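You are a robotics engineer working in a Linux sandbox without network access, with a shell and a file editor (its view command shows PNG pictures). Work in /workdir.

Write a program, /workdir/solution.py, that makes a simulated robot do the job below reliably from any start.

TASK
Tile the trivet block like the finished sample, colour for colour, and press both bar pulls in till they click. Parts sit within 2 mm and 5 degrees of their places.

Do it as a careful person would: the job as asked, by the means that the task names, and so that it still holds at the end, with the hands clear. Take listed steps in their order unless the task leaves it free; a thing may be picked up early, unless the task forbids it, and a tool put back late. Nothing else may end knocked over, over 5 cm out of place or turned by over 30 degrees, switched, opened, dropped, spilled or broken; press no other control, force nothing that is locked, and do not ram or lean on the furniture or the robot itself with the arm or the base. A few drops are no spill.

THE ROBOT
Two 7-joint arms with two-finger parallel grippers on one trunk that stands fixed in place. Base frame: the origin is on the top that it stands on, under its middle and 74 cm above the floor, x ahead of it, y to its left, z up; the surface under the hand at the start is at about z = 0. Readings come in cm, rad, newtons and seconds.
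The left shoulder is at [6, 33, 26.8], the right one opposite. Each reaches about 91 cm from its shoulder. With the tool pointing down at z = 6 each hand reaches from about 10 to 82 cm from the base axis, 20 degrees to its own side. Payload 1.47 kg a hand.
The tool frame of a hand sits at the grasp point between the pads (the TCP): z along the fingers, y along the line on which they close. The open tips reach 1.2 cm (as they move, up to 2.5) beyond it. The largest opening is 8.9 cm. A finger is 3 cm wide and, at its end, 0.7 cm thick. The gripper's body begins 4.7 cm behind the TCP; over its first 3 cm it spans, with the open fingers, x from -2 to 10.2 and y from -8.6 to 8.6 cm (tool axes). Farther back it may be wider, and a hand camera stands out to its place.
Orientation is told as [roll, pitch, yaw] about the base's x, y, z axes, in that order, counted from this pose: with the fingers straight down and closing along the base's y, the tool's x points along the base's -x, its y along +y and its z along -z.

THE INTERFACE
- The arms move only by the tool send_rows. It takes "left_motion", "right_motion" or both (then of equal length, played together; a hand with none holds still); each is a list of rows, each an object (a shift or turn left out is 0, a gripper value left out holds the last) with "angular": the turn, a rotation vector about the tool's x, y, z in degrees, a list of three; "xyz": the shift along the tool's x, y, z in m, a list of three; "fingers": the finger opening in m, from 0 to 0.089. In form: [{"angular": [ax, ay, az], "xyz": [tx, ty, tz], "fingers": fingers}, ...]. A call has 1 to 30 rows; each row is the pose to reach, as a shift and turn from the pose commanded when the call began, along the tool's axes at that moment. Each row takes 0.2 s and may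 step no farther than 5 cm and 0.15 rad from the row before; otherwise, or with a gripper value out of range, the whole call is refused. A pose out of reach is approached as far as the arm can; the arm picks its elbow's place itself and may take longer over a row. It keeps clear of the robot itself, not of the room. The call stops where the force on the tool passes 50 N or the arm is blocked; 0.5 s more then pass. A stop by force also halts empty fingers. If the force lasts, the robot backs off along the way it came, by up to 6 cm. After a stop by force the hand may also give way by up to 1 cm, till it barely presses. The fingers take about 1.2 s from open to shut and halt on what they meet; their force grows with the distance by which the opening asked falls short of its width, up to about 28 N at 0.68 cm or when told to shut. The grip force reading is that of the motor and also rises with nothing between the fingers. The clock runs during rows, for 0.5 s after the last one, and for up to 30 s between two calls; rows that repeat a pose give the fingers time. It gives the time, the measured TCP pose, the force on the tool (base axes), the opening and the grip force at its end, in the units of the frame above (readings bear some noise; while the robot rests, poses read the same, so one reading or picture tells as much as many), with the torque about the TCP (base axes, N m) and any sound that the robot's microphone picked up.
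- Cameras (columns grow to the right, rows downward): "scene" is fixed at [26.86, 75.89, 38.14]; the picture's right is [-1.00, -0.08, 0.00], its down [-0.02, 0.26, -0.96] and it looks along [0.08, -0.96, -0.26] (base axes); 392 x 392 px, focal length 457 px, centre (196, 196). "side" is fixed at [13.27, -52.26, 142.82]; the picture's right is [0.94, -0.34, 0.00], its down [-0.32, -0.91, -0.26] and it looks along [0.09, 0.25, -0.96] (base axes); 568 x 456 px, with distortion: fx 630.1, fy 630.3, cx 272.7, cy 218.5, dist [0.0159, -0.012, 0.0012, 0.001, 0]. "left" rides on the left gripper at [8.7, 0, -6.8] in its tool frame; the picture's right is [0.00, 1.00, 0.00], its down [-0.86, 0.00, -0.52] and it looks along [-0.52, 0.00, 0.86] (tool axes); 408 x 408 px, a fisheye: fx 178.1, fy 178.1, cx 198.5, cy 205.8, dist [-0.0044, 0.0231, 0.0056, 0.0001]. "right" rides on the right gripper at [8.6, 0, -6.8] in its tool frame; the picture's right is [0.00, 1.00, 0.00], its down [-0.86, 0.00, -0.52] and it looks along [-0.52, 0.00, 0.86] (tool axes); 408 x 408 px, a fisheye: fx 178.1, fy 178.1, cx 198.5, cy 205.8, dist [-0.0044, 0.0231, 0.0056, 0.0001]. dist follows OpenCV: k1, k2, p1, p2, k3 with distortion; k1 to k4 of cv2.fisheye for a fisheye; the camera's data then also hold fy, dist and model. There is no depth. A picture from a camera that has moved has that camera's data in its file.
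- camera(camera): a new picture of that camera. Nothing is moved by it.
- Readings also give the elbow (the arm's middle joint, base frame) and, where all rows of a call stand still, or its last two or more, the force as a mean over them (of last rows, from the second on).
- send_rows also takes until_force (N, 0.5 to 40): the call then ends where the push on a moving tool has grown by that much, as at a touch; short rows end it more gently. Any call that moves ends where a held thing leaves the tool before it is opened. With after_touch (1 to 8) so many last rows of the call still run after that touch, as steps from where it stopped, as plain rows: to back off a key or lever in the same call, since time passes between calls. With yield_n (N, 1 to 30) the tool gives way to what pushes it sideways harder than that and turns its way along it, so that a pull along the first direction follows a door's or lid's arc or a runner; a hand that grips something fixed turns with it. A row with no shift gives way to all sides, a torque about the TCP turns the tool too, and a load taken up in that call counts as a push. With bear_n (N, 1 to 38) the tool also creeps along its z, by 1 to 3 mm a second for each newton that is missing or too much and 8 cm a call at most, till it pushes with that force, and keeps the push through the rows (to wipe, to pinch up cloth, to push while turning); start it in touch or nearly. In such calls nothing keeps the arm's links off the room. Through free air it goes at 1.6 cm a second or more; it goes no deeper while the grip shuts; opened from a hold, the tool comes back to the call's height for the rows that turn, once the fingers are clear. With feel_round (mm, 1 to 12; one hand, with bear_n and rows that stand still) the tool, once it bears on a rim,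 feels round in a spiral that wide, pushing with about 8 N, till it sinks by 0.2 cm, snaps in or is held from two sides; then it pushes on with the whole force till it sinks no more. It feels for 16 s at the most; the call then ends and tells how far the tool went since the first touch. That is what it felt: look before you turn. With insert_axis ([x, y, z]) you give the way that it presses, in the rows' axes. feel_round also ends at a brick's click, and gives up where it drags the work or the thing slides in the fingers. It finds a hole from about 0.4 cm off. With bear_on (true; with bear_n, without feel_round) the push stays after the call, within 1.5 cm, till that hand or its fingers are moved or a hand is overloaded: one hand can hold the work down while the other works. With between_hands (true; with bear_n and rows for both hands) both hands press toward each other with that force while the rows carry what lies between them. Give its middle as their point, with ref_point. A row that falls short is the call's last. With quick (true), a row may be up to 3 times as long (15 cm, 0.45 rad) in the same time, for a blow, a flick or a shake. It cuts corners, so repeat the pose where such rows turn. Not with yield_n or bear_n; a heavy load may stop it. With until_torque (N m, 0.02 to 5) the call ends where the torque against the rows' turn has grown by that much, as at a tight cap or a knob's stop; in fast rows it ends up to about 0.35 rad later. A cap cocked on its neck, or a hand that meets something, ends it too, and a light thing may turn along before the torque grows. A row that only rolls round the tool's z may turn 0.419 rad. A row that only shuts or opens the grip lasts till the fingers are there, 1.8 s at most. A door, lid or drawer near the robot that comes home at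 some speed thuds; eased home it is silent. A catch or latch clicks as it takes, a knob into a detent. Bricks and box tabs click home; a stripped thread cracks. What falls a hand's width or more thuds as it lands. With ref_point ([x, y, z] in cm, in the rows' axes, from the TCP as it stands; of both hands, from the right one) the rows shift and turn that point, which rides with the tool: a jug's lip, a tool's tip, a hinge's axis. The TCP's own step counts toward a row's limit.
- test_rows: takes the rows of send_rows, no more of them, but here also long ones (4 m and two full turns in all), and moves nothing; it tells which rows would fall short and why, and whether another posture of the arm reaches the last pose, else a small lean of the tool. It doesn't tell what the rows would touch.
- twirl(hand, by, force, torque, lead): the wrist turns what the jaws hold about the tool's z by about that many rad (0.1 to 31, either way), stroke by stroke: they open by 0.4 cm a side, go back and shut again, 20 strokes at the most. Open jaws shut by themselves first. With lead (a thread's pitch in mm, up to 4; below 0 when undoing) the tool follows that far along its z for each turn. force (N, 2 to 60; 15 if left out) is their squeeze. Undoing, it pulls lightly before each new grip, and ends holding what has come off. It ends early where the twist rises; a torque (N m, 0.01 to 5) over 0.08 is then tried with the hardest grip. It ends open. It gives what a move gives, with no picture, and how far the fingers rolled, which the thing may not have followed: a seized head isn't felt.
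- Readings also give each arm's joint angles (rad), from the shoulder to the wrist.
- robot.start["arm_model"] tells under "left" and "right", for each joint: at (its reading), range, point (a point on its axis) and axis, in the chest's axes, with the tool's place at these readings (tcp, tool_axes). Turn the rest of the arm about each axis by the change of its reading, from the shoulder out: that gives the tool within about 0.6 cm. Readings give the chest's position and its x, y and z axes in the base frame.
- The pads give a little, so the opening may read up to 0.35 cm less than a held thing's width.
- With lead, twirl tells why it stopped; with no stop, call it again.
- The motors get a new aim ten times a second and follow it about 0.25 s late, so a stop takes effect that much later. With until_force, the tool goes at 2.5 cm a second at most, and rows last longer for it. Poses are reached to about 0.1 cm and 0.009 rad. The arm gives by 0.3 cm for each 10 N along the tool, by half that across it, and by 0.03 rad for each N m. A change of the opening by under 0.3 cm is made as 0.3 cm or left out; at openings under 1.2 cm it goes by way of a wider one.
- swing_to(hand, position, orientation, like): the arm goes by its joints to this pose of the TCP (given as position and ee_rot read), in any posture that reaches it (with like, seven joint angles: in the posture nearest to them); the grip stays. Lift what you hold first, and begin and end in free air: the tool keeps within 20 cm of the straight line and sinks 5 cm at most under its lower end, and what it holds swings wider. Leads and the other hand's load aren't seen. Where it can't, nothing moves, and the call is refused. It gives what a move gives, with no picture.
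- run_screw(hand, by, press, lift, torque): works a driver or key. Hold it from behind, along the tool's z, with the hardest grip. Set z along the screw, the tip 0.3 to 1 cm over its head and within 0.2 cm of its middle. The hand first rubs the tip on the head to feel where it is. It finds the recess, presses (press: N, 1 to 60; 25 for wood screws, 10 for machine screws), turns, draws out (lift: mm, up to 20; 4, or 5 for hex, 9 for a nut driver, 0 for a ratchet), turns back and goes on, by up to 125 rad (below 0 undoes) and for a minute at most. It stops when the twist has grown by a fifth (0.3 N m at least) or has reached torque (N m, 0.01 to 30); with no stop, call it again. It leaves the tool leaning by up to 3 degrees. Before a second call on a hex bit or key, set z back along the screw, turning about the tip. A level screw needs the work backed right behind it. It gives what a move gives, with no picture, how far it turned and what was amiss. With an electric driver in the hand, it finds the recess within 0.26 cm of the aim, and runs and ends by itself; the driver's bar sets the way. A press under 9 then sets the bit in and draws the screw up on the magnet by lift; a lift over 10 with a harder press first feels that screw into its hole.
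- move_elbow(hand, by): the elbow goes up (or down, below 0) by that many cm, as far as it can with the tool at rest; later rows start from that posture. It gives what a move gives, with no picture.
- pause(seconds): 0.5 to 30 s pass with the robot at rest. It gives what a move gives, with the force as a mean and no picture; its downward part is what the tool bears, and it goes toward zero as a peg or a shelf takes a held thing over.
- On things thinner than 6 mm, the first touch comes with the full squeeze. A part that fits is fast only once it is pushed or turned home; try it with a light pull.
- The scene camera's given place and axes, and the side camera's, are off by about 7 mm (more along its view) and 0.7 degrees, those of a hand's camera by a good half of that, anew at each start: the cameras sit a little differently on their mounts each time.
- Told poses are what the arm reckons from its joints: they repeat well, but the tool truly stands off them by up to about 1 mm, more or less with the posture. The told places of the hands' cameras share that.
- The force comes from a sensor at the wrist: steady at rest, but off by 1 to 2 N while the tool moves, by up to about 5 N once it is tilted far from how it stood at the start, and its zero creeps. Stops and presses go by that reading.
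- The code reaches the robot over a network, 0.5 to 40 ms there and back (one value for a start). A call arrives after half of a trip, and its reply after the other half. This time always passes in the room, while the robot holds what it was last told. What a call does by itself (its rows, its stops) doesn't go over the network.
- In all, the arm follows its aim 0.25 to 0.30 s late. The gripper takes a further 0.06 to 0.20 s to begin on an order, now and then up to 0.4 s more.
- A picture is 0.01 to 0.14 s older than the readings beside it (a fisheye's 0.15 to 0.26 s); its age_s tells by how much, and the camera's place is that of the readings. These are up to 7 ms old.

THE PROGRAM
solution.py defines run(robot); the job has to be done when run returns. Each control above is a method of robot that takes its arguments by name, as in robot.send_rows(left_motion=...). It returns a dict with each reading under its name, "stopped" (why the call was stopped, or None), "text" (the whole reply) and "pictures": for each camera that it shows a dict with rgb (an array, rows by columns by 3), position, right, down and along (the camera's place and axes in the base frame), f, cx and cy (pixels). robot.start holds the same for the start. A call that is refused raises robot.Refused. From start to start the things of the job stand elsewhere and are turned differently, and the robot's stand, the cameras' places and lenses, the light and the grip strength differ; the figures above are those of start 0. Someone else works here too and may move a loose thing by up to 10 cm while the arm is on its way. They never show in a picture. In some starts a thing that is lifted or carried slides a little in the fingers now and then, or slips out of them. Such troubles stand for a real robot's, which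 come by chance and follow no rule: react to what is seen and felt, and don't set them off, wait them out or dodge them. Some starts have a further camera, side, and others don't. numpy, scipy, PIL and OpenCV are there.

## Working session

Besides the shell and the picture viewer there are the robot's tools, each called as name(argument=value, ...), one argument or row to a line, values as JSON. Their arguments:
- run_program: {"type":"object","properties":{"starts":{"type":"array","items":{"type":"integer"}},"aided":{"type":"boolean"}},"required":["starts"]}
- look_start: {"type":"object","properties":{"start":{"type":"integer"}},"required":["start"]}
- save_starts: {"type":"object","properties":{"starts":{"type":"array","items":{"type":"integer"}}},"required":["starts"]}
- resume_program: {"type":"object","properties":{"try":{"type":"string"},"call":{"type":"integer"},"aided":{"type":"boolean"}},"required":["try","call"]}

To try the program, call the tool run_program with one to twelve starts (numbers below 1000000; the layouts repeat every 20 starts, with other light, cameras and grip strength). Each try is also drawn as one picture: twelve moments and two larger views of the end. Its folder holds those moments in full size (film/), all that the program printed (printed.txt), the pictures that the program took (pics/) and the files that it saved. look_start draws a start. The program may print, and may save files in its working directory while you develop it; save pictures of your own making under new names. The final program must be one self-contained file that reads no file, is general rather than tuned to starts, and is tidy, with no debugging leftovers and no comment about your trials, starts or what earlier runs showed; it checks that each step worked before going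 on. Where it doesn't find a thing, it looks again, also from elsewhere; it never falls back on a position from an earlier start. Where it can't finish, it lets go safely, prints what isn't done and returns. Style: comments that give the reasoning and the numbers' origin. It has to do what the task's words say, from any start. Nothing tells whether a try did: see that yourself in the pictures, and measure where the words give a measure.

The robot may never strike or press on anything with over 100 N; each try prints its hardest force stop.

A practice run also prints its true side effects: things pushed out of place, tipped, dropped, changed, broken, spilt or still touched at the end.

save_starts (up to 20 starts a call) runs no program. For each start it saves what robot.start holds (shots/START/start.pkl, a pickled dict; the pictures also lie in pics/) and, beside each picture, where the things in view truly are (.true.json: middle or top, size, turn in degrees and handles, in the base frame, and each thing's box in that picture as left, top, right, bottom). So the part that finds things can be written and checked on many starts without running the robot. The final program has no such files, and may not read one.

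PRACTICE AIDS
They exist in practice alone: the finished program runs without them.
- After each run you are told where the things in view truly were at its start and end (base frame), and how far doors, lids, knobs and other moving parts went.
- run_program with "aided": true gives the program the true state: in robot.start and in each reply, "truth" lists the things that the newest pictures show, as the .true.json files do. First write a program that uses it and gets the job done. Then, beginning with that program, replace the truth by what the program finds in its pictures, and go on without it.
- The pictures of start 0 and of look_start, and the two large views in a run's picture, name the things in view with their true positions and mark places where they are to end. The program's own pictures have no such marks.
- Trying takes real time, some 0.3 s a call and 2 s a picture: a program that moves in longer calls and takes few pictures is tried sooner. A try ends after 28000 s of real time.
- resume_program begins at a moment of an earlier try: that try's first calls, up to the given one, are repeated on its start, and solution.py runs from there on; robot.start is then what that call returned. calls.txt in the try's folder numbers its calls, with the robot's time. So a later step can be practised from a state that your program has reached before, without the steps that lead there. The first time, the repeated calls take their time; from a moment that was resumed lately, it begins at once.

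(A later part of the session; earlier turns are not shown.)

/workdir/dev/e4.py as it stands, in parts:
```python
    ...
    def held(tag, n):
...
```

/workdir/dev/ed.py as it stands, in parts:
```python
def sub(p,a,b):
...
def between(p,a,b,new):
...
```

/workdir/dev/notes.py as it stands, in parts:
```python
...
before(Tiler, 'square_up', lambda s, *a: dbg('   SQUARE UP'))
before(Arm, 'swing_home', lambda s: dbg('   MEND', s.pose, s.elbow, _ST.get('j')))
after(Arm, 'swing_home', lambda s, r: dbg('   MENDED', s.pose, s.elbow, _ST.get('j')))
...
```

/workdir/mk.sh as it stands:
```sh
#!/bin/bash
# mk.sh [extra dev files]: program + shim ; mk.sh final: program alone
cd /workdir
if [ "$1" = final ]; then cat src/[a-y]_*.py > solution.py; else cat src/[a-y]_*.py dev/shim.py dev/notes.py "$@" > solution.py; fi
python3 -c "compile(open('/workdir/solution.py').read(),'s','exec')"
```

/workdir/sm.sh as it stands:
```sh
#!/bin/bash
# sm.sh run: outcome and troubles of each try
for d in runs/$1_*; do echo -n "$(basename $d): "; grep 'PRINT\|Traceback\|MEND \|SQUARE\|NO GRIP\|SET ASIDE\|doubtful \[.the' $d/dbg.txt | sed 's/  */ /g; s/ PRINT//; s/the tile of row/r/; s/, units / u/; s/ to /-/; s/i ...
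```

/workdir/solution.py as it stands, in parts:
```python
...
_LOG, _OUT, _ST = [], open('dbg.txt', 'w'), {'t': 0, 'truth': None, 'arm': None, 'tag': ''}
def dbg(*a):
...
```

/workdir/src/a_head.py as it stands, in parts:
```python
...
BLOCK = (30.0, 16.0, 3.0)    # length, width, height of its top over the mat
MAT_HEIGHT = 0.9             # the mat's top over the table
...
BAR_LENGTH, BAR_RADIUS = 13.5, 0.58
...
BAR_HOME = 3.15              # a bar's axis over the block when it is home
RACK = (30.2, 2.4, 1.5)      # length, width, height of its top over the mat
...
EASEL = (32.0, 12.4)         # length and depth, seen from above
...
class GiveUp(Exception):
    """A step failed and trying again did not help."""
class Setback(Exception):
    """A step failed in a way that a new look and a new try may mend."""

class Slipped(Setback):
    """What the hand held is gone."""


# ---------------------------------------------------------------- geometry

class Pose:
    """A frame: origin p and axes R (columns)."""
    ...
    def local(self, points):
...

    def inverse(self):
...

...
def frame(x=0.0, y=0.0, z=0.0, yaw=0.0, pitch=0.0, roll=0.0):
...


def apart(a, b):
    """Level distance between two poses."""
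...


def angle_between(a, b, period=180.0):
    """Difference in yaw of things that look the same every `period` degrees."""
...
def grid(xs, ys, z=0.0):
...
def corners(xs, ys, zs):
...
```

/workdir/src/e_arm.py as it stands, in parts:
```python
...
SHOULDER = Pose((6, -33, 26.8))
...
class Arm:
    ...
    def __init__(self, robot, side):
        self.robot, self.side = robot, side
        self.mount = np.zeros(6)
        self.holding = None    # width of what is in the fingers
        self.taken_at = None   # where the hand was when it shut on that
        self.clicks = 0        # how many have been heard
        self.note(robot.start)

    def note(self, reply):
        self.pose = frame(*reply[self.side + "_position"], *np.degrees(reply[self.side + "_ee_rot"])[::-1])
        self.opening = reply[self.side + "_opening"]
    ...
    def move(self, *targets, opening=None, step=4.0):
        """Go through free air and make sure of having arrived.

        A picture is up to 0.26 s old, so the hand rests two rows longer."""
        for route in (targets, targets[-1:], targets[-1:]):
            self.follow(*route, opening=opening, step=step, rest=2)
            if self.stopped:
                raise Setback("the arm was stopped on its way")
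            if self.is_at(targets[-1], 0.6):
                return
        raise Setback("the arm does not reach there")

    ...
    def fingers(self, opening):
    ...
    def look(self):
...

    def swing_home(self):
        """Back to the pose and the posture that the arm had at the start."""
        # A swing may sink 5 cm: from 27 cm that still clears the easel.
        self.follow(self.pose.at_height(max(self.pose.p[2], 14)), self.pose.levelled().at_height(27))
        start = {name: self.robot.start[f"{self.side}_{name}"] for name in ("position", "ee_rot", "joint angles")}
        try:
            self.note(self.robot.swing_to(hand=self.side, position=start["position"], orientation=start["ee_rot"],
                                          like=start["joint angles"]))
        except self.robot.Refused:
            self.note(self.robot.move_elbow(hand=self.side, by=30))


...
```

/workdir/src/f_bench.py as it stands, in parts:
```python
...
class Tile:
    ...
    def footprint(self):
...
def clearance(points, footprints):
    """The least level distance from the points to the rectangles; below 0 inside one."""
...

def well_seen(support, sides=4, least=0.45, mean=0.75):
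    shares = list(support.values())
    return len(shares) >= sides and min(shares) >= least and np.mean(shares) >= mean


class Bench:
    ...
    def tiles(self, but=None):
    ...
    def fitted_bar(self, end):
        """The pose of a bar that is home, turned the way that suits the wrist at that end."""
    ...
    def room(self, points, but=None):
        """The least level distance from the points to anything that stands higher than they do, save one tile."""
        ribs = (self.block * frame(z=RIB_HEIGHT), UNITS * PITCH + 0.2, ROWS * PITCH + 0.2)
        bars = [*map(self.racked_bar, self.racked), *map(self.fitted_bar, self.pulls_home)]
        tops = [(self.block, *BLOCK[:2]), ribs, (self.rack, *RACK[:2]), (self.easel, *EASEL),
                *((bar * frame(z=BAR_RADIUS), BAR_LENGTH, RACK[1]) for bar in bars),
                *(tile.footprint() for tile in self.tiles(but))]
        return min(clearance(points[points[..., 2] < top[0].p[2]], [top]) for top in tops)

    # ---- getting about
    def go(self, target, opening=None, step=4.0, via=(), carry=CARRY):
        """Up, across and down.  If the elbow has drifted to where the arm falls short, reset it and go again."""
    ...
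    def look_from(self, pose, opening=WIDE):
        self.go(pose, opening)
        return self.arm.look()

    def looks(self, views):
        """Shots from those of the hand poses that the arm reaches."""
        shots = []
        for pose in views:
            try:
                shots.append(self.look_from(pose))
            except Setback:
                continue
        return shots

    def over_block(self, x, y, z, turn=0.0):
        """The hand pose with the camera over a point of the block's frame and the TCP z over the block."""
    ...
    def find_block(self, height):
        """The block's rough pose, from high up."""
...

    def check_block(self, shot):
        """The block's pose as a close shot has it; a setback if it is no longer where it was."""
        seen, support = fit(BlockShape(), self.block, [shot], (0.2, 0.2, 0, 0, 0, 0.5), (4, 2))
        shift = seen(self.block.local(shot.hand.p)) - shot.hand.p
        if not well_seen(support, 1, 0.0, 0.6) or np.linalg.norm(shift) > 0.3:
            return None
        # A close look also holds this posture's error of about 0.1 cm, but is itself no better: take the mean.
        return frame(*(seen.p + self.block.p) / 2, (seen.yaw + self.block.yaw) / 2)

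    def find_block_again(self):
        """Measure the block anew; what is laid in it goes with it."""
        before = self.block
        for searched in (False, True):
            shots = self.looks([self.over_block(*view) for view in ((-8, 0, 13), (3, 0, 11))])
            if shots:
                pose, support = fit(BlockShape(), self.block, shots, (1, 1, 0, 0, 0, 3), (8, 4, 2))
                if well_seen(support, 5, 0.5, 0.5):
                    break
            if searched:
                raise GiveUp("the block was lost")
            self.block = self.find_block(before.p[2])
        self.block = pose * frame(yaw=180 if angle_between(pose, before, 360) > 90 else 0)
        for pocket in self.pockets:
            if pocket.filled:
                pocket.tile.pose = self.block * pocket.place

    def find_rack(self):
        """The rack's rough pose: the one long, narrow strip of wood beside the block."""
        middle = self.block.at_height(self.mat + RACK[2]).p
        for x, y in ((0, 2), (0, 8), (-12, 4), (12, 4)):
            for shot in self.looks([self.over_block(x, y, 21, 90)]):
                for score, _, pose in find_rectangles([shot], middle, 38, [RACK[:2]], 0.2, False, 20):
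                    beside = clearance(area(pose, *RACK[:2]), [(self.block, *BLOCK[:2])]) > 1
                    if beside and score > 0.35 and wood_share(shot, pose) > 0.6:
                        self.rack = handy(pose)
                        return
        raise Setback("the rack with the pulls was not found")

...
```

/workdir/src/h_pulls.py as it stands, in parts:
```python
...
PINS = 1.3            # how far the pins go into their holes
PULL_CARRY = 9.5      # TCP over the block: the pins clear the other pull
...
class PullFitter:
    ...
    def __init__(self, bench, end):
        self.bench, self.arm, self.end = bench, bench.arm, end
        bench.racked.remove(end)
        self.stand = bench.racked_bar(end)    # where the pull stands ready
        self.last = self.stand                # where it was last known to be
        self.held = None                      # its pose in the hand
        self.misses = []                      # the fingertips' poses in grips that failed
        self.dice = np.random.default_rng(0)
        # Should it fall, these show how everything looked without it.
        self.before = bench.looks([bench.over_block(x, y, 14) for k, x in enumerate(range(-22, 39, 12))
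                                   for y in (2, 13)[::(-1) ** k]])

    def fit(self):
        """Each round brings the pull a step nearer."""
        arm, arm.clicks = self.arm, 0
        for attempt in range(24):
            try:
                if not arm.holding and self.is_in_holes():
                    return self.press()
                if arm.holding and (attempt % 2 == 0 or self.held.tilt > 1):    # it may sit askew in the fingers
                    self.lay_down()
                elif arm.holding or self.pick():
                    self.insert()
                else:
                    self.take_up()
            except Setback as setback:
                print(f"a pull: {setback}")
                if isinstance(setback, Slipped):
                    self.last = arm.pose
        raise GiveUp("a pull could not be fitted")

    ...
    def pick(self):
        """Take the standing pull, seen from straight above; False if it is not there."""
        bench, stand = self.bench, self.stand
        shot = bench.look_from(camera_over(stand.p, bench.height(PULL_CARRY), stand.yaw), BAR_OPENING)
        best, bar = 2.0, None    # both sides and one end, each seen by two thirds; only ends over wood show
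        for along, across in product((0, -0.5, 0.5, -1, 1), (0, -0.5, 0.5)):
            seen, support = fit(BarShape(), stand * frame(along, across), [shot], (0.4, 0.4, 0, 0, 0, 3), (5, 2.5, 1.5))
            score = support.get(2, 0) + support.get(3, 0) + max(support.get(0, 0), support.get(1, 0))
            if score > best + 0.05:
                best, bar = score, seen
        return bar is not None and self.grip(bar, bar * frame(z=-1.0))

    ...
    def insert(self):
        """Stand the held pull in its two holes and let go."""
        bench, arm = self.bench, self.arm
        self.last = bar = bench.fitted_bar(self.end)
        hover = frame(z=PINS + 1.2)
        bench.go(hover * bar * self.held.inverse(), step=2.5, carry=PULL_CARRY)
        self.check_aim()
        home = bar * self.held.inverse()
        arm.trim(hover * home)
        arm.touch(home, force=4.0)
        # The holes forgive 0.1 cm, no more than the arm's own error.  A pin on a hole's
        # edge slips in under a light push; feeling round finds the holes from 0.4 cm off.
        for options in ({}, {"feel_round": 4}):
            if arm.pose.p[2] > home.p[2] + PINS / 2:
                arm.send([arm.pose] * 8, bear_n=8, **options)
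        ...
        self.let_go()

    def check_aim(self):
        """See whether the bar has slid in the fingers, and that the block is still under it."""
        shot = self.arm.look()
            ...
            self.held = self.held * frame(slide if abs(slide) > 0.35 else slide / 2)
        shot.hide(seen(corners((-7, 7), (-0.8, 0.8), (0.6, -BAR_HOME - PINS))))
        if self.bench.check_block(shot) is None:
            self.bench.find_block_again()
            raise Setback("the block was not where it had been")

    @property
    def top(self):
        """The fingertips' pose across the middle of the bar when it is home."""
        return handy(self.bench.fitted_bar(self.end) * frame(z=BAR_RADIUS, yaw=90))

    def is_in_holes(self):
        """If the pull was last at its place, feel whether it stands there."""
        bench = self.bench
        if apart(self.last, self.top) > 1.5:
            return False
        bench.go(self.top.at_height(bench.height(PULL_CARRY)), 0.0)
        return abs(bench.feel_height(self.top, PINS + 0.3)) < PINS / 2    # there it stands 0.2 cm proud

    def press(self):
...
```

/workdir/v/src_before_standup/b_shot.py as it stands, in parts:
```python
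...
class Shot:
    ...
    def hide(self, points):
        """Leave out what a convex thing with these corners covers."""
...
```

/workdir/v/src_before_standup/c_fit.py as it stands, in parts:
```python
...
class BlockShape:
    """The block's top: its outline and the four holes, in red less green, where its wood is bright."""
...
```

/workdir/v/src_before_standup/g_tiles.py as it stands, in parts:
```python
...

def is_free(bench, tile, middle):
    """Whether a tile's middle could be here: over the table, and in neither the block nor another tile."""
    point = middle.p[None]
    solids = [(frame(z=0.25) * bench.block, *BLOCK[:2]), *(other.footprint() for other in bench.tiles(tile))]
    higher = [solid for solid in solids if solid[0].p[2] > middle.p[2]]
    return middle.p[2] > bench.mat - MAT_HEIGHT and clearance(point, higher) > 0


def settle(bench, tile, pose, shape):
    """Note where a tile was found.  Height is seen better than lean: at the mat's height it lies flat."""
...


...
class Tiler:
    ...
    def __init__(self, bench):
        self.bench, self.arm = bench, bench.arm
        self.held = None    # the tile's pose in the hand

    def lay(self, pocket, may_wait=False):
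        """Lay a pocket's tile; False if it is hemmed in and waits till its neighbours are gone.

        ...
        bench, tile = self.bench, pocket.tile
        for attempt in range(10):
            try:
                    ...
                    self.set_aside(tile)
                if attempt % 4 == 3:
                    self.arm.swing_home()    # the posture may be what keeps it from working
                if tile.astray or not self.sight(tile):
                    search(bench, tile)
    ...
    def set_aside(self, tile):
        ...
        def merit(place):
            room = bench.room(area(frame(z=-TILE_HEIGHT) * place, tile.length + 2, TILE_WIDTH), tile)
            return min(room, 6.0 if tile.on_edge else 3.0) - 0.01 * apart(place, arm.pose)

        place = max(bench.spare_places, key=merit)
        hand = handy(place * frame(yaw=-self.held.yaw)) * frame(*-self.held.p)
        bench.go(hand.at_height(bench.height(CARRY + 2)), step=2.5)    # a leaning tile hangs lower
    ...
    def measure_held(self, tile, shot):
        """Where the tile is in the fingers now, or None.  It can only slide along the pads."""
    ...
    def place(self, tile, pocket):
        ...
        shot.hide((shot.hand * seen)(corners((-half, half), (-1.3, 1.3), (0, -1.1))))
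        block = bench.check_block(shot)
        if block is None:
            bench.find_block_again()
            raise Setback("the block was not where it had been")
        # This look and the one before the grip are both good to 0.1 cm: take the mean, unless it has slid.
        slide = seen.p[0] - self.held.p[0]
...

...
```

```bash
cd /workdir && grep -l "688.9    FEEL" runs/*/dbg.txt; f=$(grep -l "688.9    FEEL" runs/*/dbg.txt | head -1); grep -B8 -A14 "688.9    FEEL" $f | cut -c1-200; grep -c FEEL runs/0[12]*/dbg.txt | grep -v ':0'
```

```text
runs/026_start156/dbg.txt
 658.0    bar held True ([-0.01 -0.   -1.42] y0.0 t0.0) [0. 0. 0.] 1.20 ([ 8.64 14.43  0.65] y0.4 t0.0) 88
 659.5    INJECT drop at [ 9.27 12.19  9.44] 2 19
 659.5    insert raised Slipped('injected')
 659.5 PRINT a pull: injected
 669.0    bar held True ([ 0.03  0.   -1.4 ] y0.0 t0.0) [0. 0. 0.] 1.20 ([ 8.43 13.29  0.65] y0.9 t0.0) 89
 673.3    blockcheck [-0.09 -0.04] 0.08
 677.2    bar touch ([ 26.89 -33.62   9.65] y-179.8 t0.1) 1.09
 679.3    bear {'bear_n': 8} ([ 26.93 -33.62   9.62] y-179.9 t0.0) [-2.0, 1.1, 6.0]
 688.9    FEEL ['t: 688.9', "right joints allow a turn about the tool's z of: [2.443, -3.84]", 'the right tool went since the first touch: [-0.2, 0.34, -2.12]', 'stopped in row 8 (right hand): it sank
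 688.9    STOPPED stopped in row 8 (right hand): it sank and bears again, or is held from two sides; the commanded pose is now the measured one
 688.9    bear {'bear_n': 8, 'feel_round': 4} ([ 26.7  -33.28   7.5 ] y-179.3 t5.7) [0.5, 0.4, -0.6]
 691.0    inserted ([ 0.04  0.   -1.4 ] y0.0 t0.0)
 701.0    feel -inf
 703.2    NOT IN RACK 91
 711.1    PULL AT 95 0.79 [12.6  -0.09  0.69] [ 1.    0.01 -0.06]
 721.3    GRIP True ([-2.38 -4.8  -1.92] y90.0 t86.5) [-270.      0.07  -86.53] 1.31 ([14.93  4.75  0.09] y0.8 t0.0) 95
 731.0    bar touch ([ 35.89 -51.03   3.73] y-104.9 t3.7) -4.83
 731.9    bar touch ([ 35.89 -51.02   3.73] y-104.9 t3.6) -4.83
 734.2    LAID ([ 35.9  -50.93   6.68] y-105.1 t3.3) [-105.08   -3.32   -0.06]
 736.3    NOT IN RACK 96
 744.2    PULL AT 100 0.75 [27.01  4.95 -2.34] [ 0.97 -0.25  0.02]
 744.2    MEND ([ 39.96 -43.24  17.93] y-89.6 t0.3) [0.9, -59.7, 39.01] [ 1.2 -1.2 -1.2  2.4 -1.   1.6 -1. ]
 749.5    MENDED ([ 41.6  -20.21  28.06] y-0.1 t0.3) [7.2, -45.6, 53.67] [ 1.4 -0.5 -0.8  2.2 -0.4  1.3 -2.4]
runs/010_start2/dbg.txt:2
runs/010_start6/dbg.txt:1
runs/014_start101/dbg.txt:1
runs/014_start116/dbg.txt:1
runs/019_start141/dbg.txt:1
runs/019_start143/dbg.txt:1
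runs/020_start143/dbg.txt:1
runs/020_start144/dbg.txt:1
runs/020_start145/dbg.txt:1
runs/024_start143/dbg.txt:1
runs/026_start155/dbg.txt:1
runs/026_start156/dbg.txt:2
runs/027_start160/dbg.txt:1
```

```bash
cd /workdir && cat dev/ed.py && cat > /tmp/e.py <<'EOF'
from ed import *
A,E,F,G,H='src/a_head.py','src/e_arm.py','src/f_bench.py','src/g_tiles.py','src/h_pulls.py'
sub(A,'''class Slipped(Setback):
    """What the hand held is gone."""
''','''class Slipped(Setback):
    """What the hand held is gone."""


class FellShort(Setback):
    """The hand did not get to where it was sent."""
''')
sub(E,'raise Setback("the arm was stopped on its way")','raise FellShort("the arm was stopped on its way")')
sub(E,'raise Setback("the arm does not reach there")','raise FellShort("the arm does not reach there")')
sub(E,'''        self.note(robot.start)

''','''        self.note(robot.start)
        self.usual_splay = self.splay

''')
sub(E,'''    def swing_home(self):
''','''    @property
    def splay(self):
        """How far the elbow stands out from the upright plane through shoulder and hand."""
        x, y, _ = self.pose.p - SHOULDER.p
        return np.dot(self.elbow - SHOULDER.p, [y, -x, 0]) / math.hypot(x, y)

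    def keep_posture(self):
        """The elbow wanders a little with each move; some 10 cm off, it takes the wrist to its limits."""
        if abs(self.splay - self.usual_splay) > 7:
            self.swing_home()

    def swing_home(self):
''')
sub(F,'''            except Setback as setback:
                if mended or isinstance(setback, Slipped):
                    raise
''','''            except FellShort:
                if mended:
                    raise
''')
sub(F,'''        self.go(pose, opening)
        return self.arm.look()
''','''        self.go(pose, None if self.arm.holding else opening)
        return self.arm.look()
''')
sub(F,'''            try:
                shots.append(self.look_from(pose))
            except Setback:
                continue
''','''            with suppress(FellShort):
                shots.append(self.look_from(pose))
''')
between(F,'    def check_block(self, shot):','    def find_rack(self):','''    def check_block(self, shot):
        """The block's pose as a close shot has it.  In doubt it is measured anew: a setback if it has moved."""
        block = self.block
        seen, support = fit(BlockShape(), block, [shot], (0.2, 0.2, 0, 0, 0, 0.5), (4, 2))
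        shift = math.dist(seen(block.local(shot.hand.p)), shot.hand.p)
        if well_seen(support, 1, 0.0, 0.6) and shift < 0.5:
            # This look also holds the arm's error in this very posture, but is itself only good to 0.08 cm.
            share = 1 - 0.08 / max(shift, 0.16)
            return frame(*(block.p + share * (seen.p - block.p)), block.yaw + share * (seen.yaw - block.yaw))
        if self.block_has_moved():
            raise Setback("the block was not where it had been")
        self.go(shot.hand, step=2.5)
        return block

    def block_has_moved(self):
        """Measure the block anew.  If it has moved, what is laid in it has gone with it."""
        before = self.block
        for searched in (False, True):
            shots = self.looks([self.over_block(*view) for view in ((-8, 0, 13), (3, 0, 11))])
            if shots:
                pose, support = fit(BlockShape(), self.block, shots, (1, 1, 0, 0, 0, 3), (8, 4, 2))
                if well_seen(support, 4, 0.0, 0.6):
                    break
            if searched:
                raise GiveUp("the block was lost")
            self.block = self.find_block(before.p[2])
        moved = apart(pose, before) > 0.4 or angle_between(pose, before) > 1.5    # more than the looks' own error
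        self.block = pose * frame(yaw=180 if angle_between(pose, before, 360) > 90 else 0) if moved else before
        for pocket in self.pockets:
            if pocket.filled:
                pocket.tile.pose = self.block * pocket.place
        return moved

''')
sub(G,'''        block = bench.check_block(shot)
        if block is None:
            bench.find_block_again()
            raise Setback("the block was not where it had been")
''','''        block = bench.check_block(shot)
''')
between(G,'def is_free(bench, tile, middle):','def settle(','''def is_free(bench, tile, middle):
    """Whether a tile's axis could lie here: over the table, and 0.25 cm clear of the block and the other tiles."""
    points = middle(grid(np.array([-0.3, 0, 0.3]) * tile.length, [0])) - [0, 0, 0.25]
    solids = [(bench.block, *BLOCK[:2]), *(other.footprint() for other in bench.tiles(tile))]
    return middle.p[2] > bench.mat - MAT_HEIGHT and room_among(points, solids) > 0


''')
sub(F,'''def well_seen(''','''def room_among(points, footprints):
    """The least level distance from the points to those rectangles that are higher than they."""
    return min(clearance(points[points[..., 2] < top[0].p[2]], [top]) for top in footprints)


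def well_seen(''')
sub(F,'''        tops = [(self.block, *BLOCK[:2]), ribs, (self.rack, *RACK[:2]), (self.easel, *EASEL),
                *((bar * frame(z=BAR_RADIUS), BAR_LENGTH, RACK[1]) for bar in bars),
                *(tile.footprint() for tile in self.tiles(but))]
        return min(clearance(points[points[..., 2] < top[0].p[2]], [top]) for top in tops)
''','''        return room_among(points, [(self.block, *BLOCK[:2]), ribs, (self.rack, *RACK[:2]), (self.easel, *EASEL),
                                   *((bar * frame(z=BAR_RADIUS), BAR_LENGTH, RACK[1]) for bar in bars),
                                   *(tile.footprint() for tile in self.tiles(but))])
''')
sub(G,'''        self.held = None    # the tile's pose in the hand

''','''        self.held = None     # the tile's pose in the hand
        self.spare = None    # where a tile was last set aside

''')
sub(G,'for attempt in range(10):','for attempt in range(16):')
sub(G,'''                if attempt % 4 == 3:
                    self.arm.swing_home()    # the posture may be what keeps it from working
''','''                self.arm.keep_posture()
''')
sub(G,'''            return min(room, 6.0 if tile.on_edge else 3.0) - 0.01 * apart(place, arm.pose)

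        place = max(bench.spare_places, key=merit)
''','''            # If it has to be set aside once more, the last place may be at fault.
            return min(room, 6.0 if tile.on_edge else 3.0) - 0.01 * apart(place, arm.pose) - 1.5 * (place is self.spare)

        self.spare = place = max(bench.spare_places, key=merit)
''')
sub(H,'''        bench, stand = self.bench, self.stand
        shot =''','''        bench, stand = self.bench, self.stand
        self.arm.keep_posture()
        shot =''')
sub(H,'''        self.misses = []                      # the fingertips' poses in grips that failed
''','''        self.misses = []                      # the fingertips' poses in grips that failed
        self.tried = False                    # whether it has been brought to its holes before
''')
sub(H,'''        self.last = bar = bench.fitted_bar(self.end)
        hover = frame(z=PINS + 1.2)
        bench.go(hover * bar * self.held.inverse(), step=2.5, carry=PULL_CARRY)
        self.check_aim()
''','''        if self.tried:
            bench.block_has_moved()
        self.last = bar = bench.fitted_bar(self.end)
        hover = frame(z=PINS + 1.2)
        bench.go(hover * bar * self.held.inverse(), step=2.5, carry=PULL_CARRY)
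        self.measure_held()
        self.tried = True
''')
sub(H,'''for options in ({}, {"feel_round": 4}):''','''for options in ({}, {"feel_round": 4}, {"feel_round": 8}):''')
sub(H,'''    def check_aim(self):
        """See whether the bar has slid in the fingers, and that the block is still under it."""''','''    def measure_held(self):
        """See whether the bar has slid in the fingers."""''')
sub(H,'''        shot.hide(seen(corners((-7, 7), (-0.8, 0.8), (0.6, -BAR_HOME - PINS))))
        if self.bench.check_block(shot) is None:
            self.bench.find_block_again()
            raise Setback("the block was not where it had been")
''','')
EOF
cd dev && PYTHONPATH=. python3 /tmp/e.py; cd ..; cat dev/x2.py dev/x3.py; grep -n "check_block\|find_block_again\|check_aim" dev/*.py | head -20
```

```text
def sub(p,a,b):
    p='/workdir/'+p; s=open(p).read(); assert s.count(a)==1,(p,s.count(a),a); open(p,'w').write(s.replace(a,b))
def between(p,a,b,new):
    p='/workdir/'+p; s=open(p).read(); i=s.index(a); j=s.index(b,i) if b else len(s); open(p,'w').write(s[:i]+new+s[j:])
# injected troubles: drops along the carry, and tiles put down close to other things
_RNG = None
_send3 = Arm.send
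def _send4(self, poses, opening=None, **o):
    if _ST.get('drop') and self.holding and len(poses) > 6:
        _ST['drop'] = False
        k = int(_RNG.integers(1, len(poses) - 2)); rows = []
        for i, pose in enumerate(poses[:k + 2]):
            step = self.pose.inverse() * pose
            rows.append({"xyz": (TURN_OVER @ step.p / 100).tolist(), "angular": (TURN_OVER @ Rotation.from_matrix(step.R).as_rotvec(degrees=True)).tolist()})
            if i >= k: rows[-1]['fingers'] = 0.04
        self.holding = None; self.note(self.robot.send_rows(right_motion=rows))
        dbg('   INJECT drop at', _ST['job'].block.local(self.pose.p))
        raise Slipped('injected')
    return _send3(self, poses, opening, **o)
Arm.send = _send4
_place = Tiler.place
def _place2(self, tile, pocket):
    b = self.bench
    if not getattr(tile, 'troubled', False):
        tile.troubled = True; u = _RNG.random()
        if u < MIX[0]: _ST['drop'] = True
        elif u < MIX[1]:
            for _ in range(3000):
                r, a = _RNG.uniform(1, 10), _RNG.uniform(0, 6.28)
                spot = frame(r * np.cos(a), r * np.sin(a)) * tile.pose * frame(yaw=_RNG.choice([0, _RNG.uniform(-40, 40)]))
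                x, y, _ = b.block.local(spot.p)
                room = b.room(area(spot * frame(z=-.9), tile.length, 2.2), tile)
                if abs(x) < 37 and -6 < y < 15 and 0.15 < room < 1.3 and b.room(area(spot * frame(z=-.9), 3, 5), tile) > -1.2 and clearance(area(spot, 3.2, 6), [(b.block, 30, 16), (b.rack, 30.2, 2.4)]) > 0:
                    hand = frame(z=.55) * handy(spot * frame(yaw=-self.held.yaw)) * frame(*-self.held.p)
                    b.go(hand); self.let_go(); dbg('   INJECT moved to', b.block.inverse() * spot, 'room', room)
                    raise Setback('injected move')
    return _place(self, tile, pocket)
Tiler.place = _place2
MIX = (0.7, 1.0)
def experiment(robot):
    global _RNG
    _RNG = np.random.default_rng(int(np.asarray(robot.start['pictures']['right']['rgb']).sum()) + SEED)
    bench = Bench(robot); left = Arm(robot, 'left'); left.follow(frame(30, 42, max(left.pose.p[2], 30)))
    survey(bench); tiler = Tiler(bench)
    if _RNG.random() < 2:
        bench.go(frame(22.3, -42.6, 13.9, -90)); bench.arm.follow(frame(24, -39.8, 13.9, -90), frame(18.3, -39.8, 13.9, -90)); dbg('stuck?', bench.arm.pose, bench.arm.elbow)
        bench.go(frame(22.3, -28.5, 9.6, -90)); dbg('free', bench.arm.pose, bench.arm.elbow)
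    order = sorted(bench.pockets, key=lambda pocket: (pocket.row % 2, pocket.row))
    for pocket in [pocket for pocket in order if not tiler.lay(pocket, may_wait=True)]: tiler.lay(pocket)
    bench.doubtful_pockets()
    for end in (-1, 1): PullFitter(bench, end).fit()
SEED = 0

# injected pull drops; the tiles are laid first unless resumed or SKIP
_RNG = None
_send3 = Arm.send
def _send4(self, poses, opening=None, **o):
    if _ST.get('drop') and self.holding and len(poses) > 6 and not o:
        _ST['drop'] = False
        k = int(_RNG.integers(1, len(poses) - 2)); rows = []
        for i, pose in enumerate(poses[:k + 3]):
            step = self.pose.inverse() * pose
            rows.append({"xyz": (TURN_OVER @ step.p / 100).tolist(), "angular": (TURN_OVER @ Rotation.from_matrix(step.R).as_rotvec(degrees=True)).tolist()})
            if i >= k: rows[-1]['fingers'] = 0.03
        self.holding = None; self.note(self.robot.send_rows(right_motion=rows))
        dbg('   INJECT drop at', _ST['job'].block.local(self.pose.p), k, len(poses))
        raise Slipped('injected')
    return _send3(self, poses, opening, **o)
Arm.send = _send4
def experiment(robot):
    global _RNG
    _RNG = np.random.default_rng(int(np.asarray(robot.start['pictures']['right']['rgb']).sum()) + SEED)
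    bench = Bench(robot); left = Arm(robot, 'left'); left.follow(frame(30, 42, max(left.pose.p[2], 30)))
    survey(bench); _ST['tile'] = bench.pockets[0].tile
    lay_tiles(bench)
    which = _RNG.choice(WHICH)
    try:
        for end in (-1, 1):
            f = PullFitter(bench, end); _ST['drop'] = which in (0, end)
            f.fit()
    except GiveUp as e: dbg('GIVEUP', e)
    withdraw(bench); report(bench)
SEED, WHICH = 0, (0,)
dev/notes.py:24:after(Bench, 'check_block', lambda s, r, sh: dbg('   blockcheck', r and 2 * (r(s.block.local(sh.hand.p)) - sh.hand.p)[:2], r and 2 * (r.yaw - s.block.yaw)))
dev/o26.py:4:    if 'check_aim' in L[i]['tag']:
```

```bash
cd /workdir && cat > /tmp/e.py <<'EOF'
from ed import *
sub('dev/notes.py',"dbg('   blockcheck', r and 2 * (r(s.block.local(sh.hand.p)) - sh.hand.p)[:2], r and 2 * (r.yaw - s.block.yaw)))","dbg('   blockcheck', (r(s.block.local(sh.hand.p)) - sh.hand.p)[:2], (r.yaw - s.block.yaw)))\nafter(Bench, 'block_has_moved', lambda s, r: dbg('   REMEASURED', r, s.block))")
sub('dev/notes.py',"dbg('   MEND', s.pose, s.elbow, _ST.get('j'))","dbg('   MEND', s.pose, s.elbow, _ST.get('j'), s.splay, s.usual_splay, _tb.extract_stack()[-3].name)")
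sub('sm.sh',"\\|SQUARE","\\|REMEAS\\|SQUARE")
sub('sm.sh',"s/MEND .*/MEND/","s/MEND .* keep_posture/kp/; s/MEND .*/MEND/; s/REMEASURED \\([TF]\\).*/REMEAS-\\1/")
EOF
cd dev && PYTHONPATH=. python3 /tmp/e.py; cd ..; ./mk.sh && python3 -m pyflakes solution.py 2>/dev/null | head; echo ok
```

```text
ok
```

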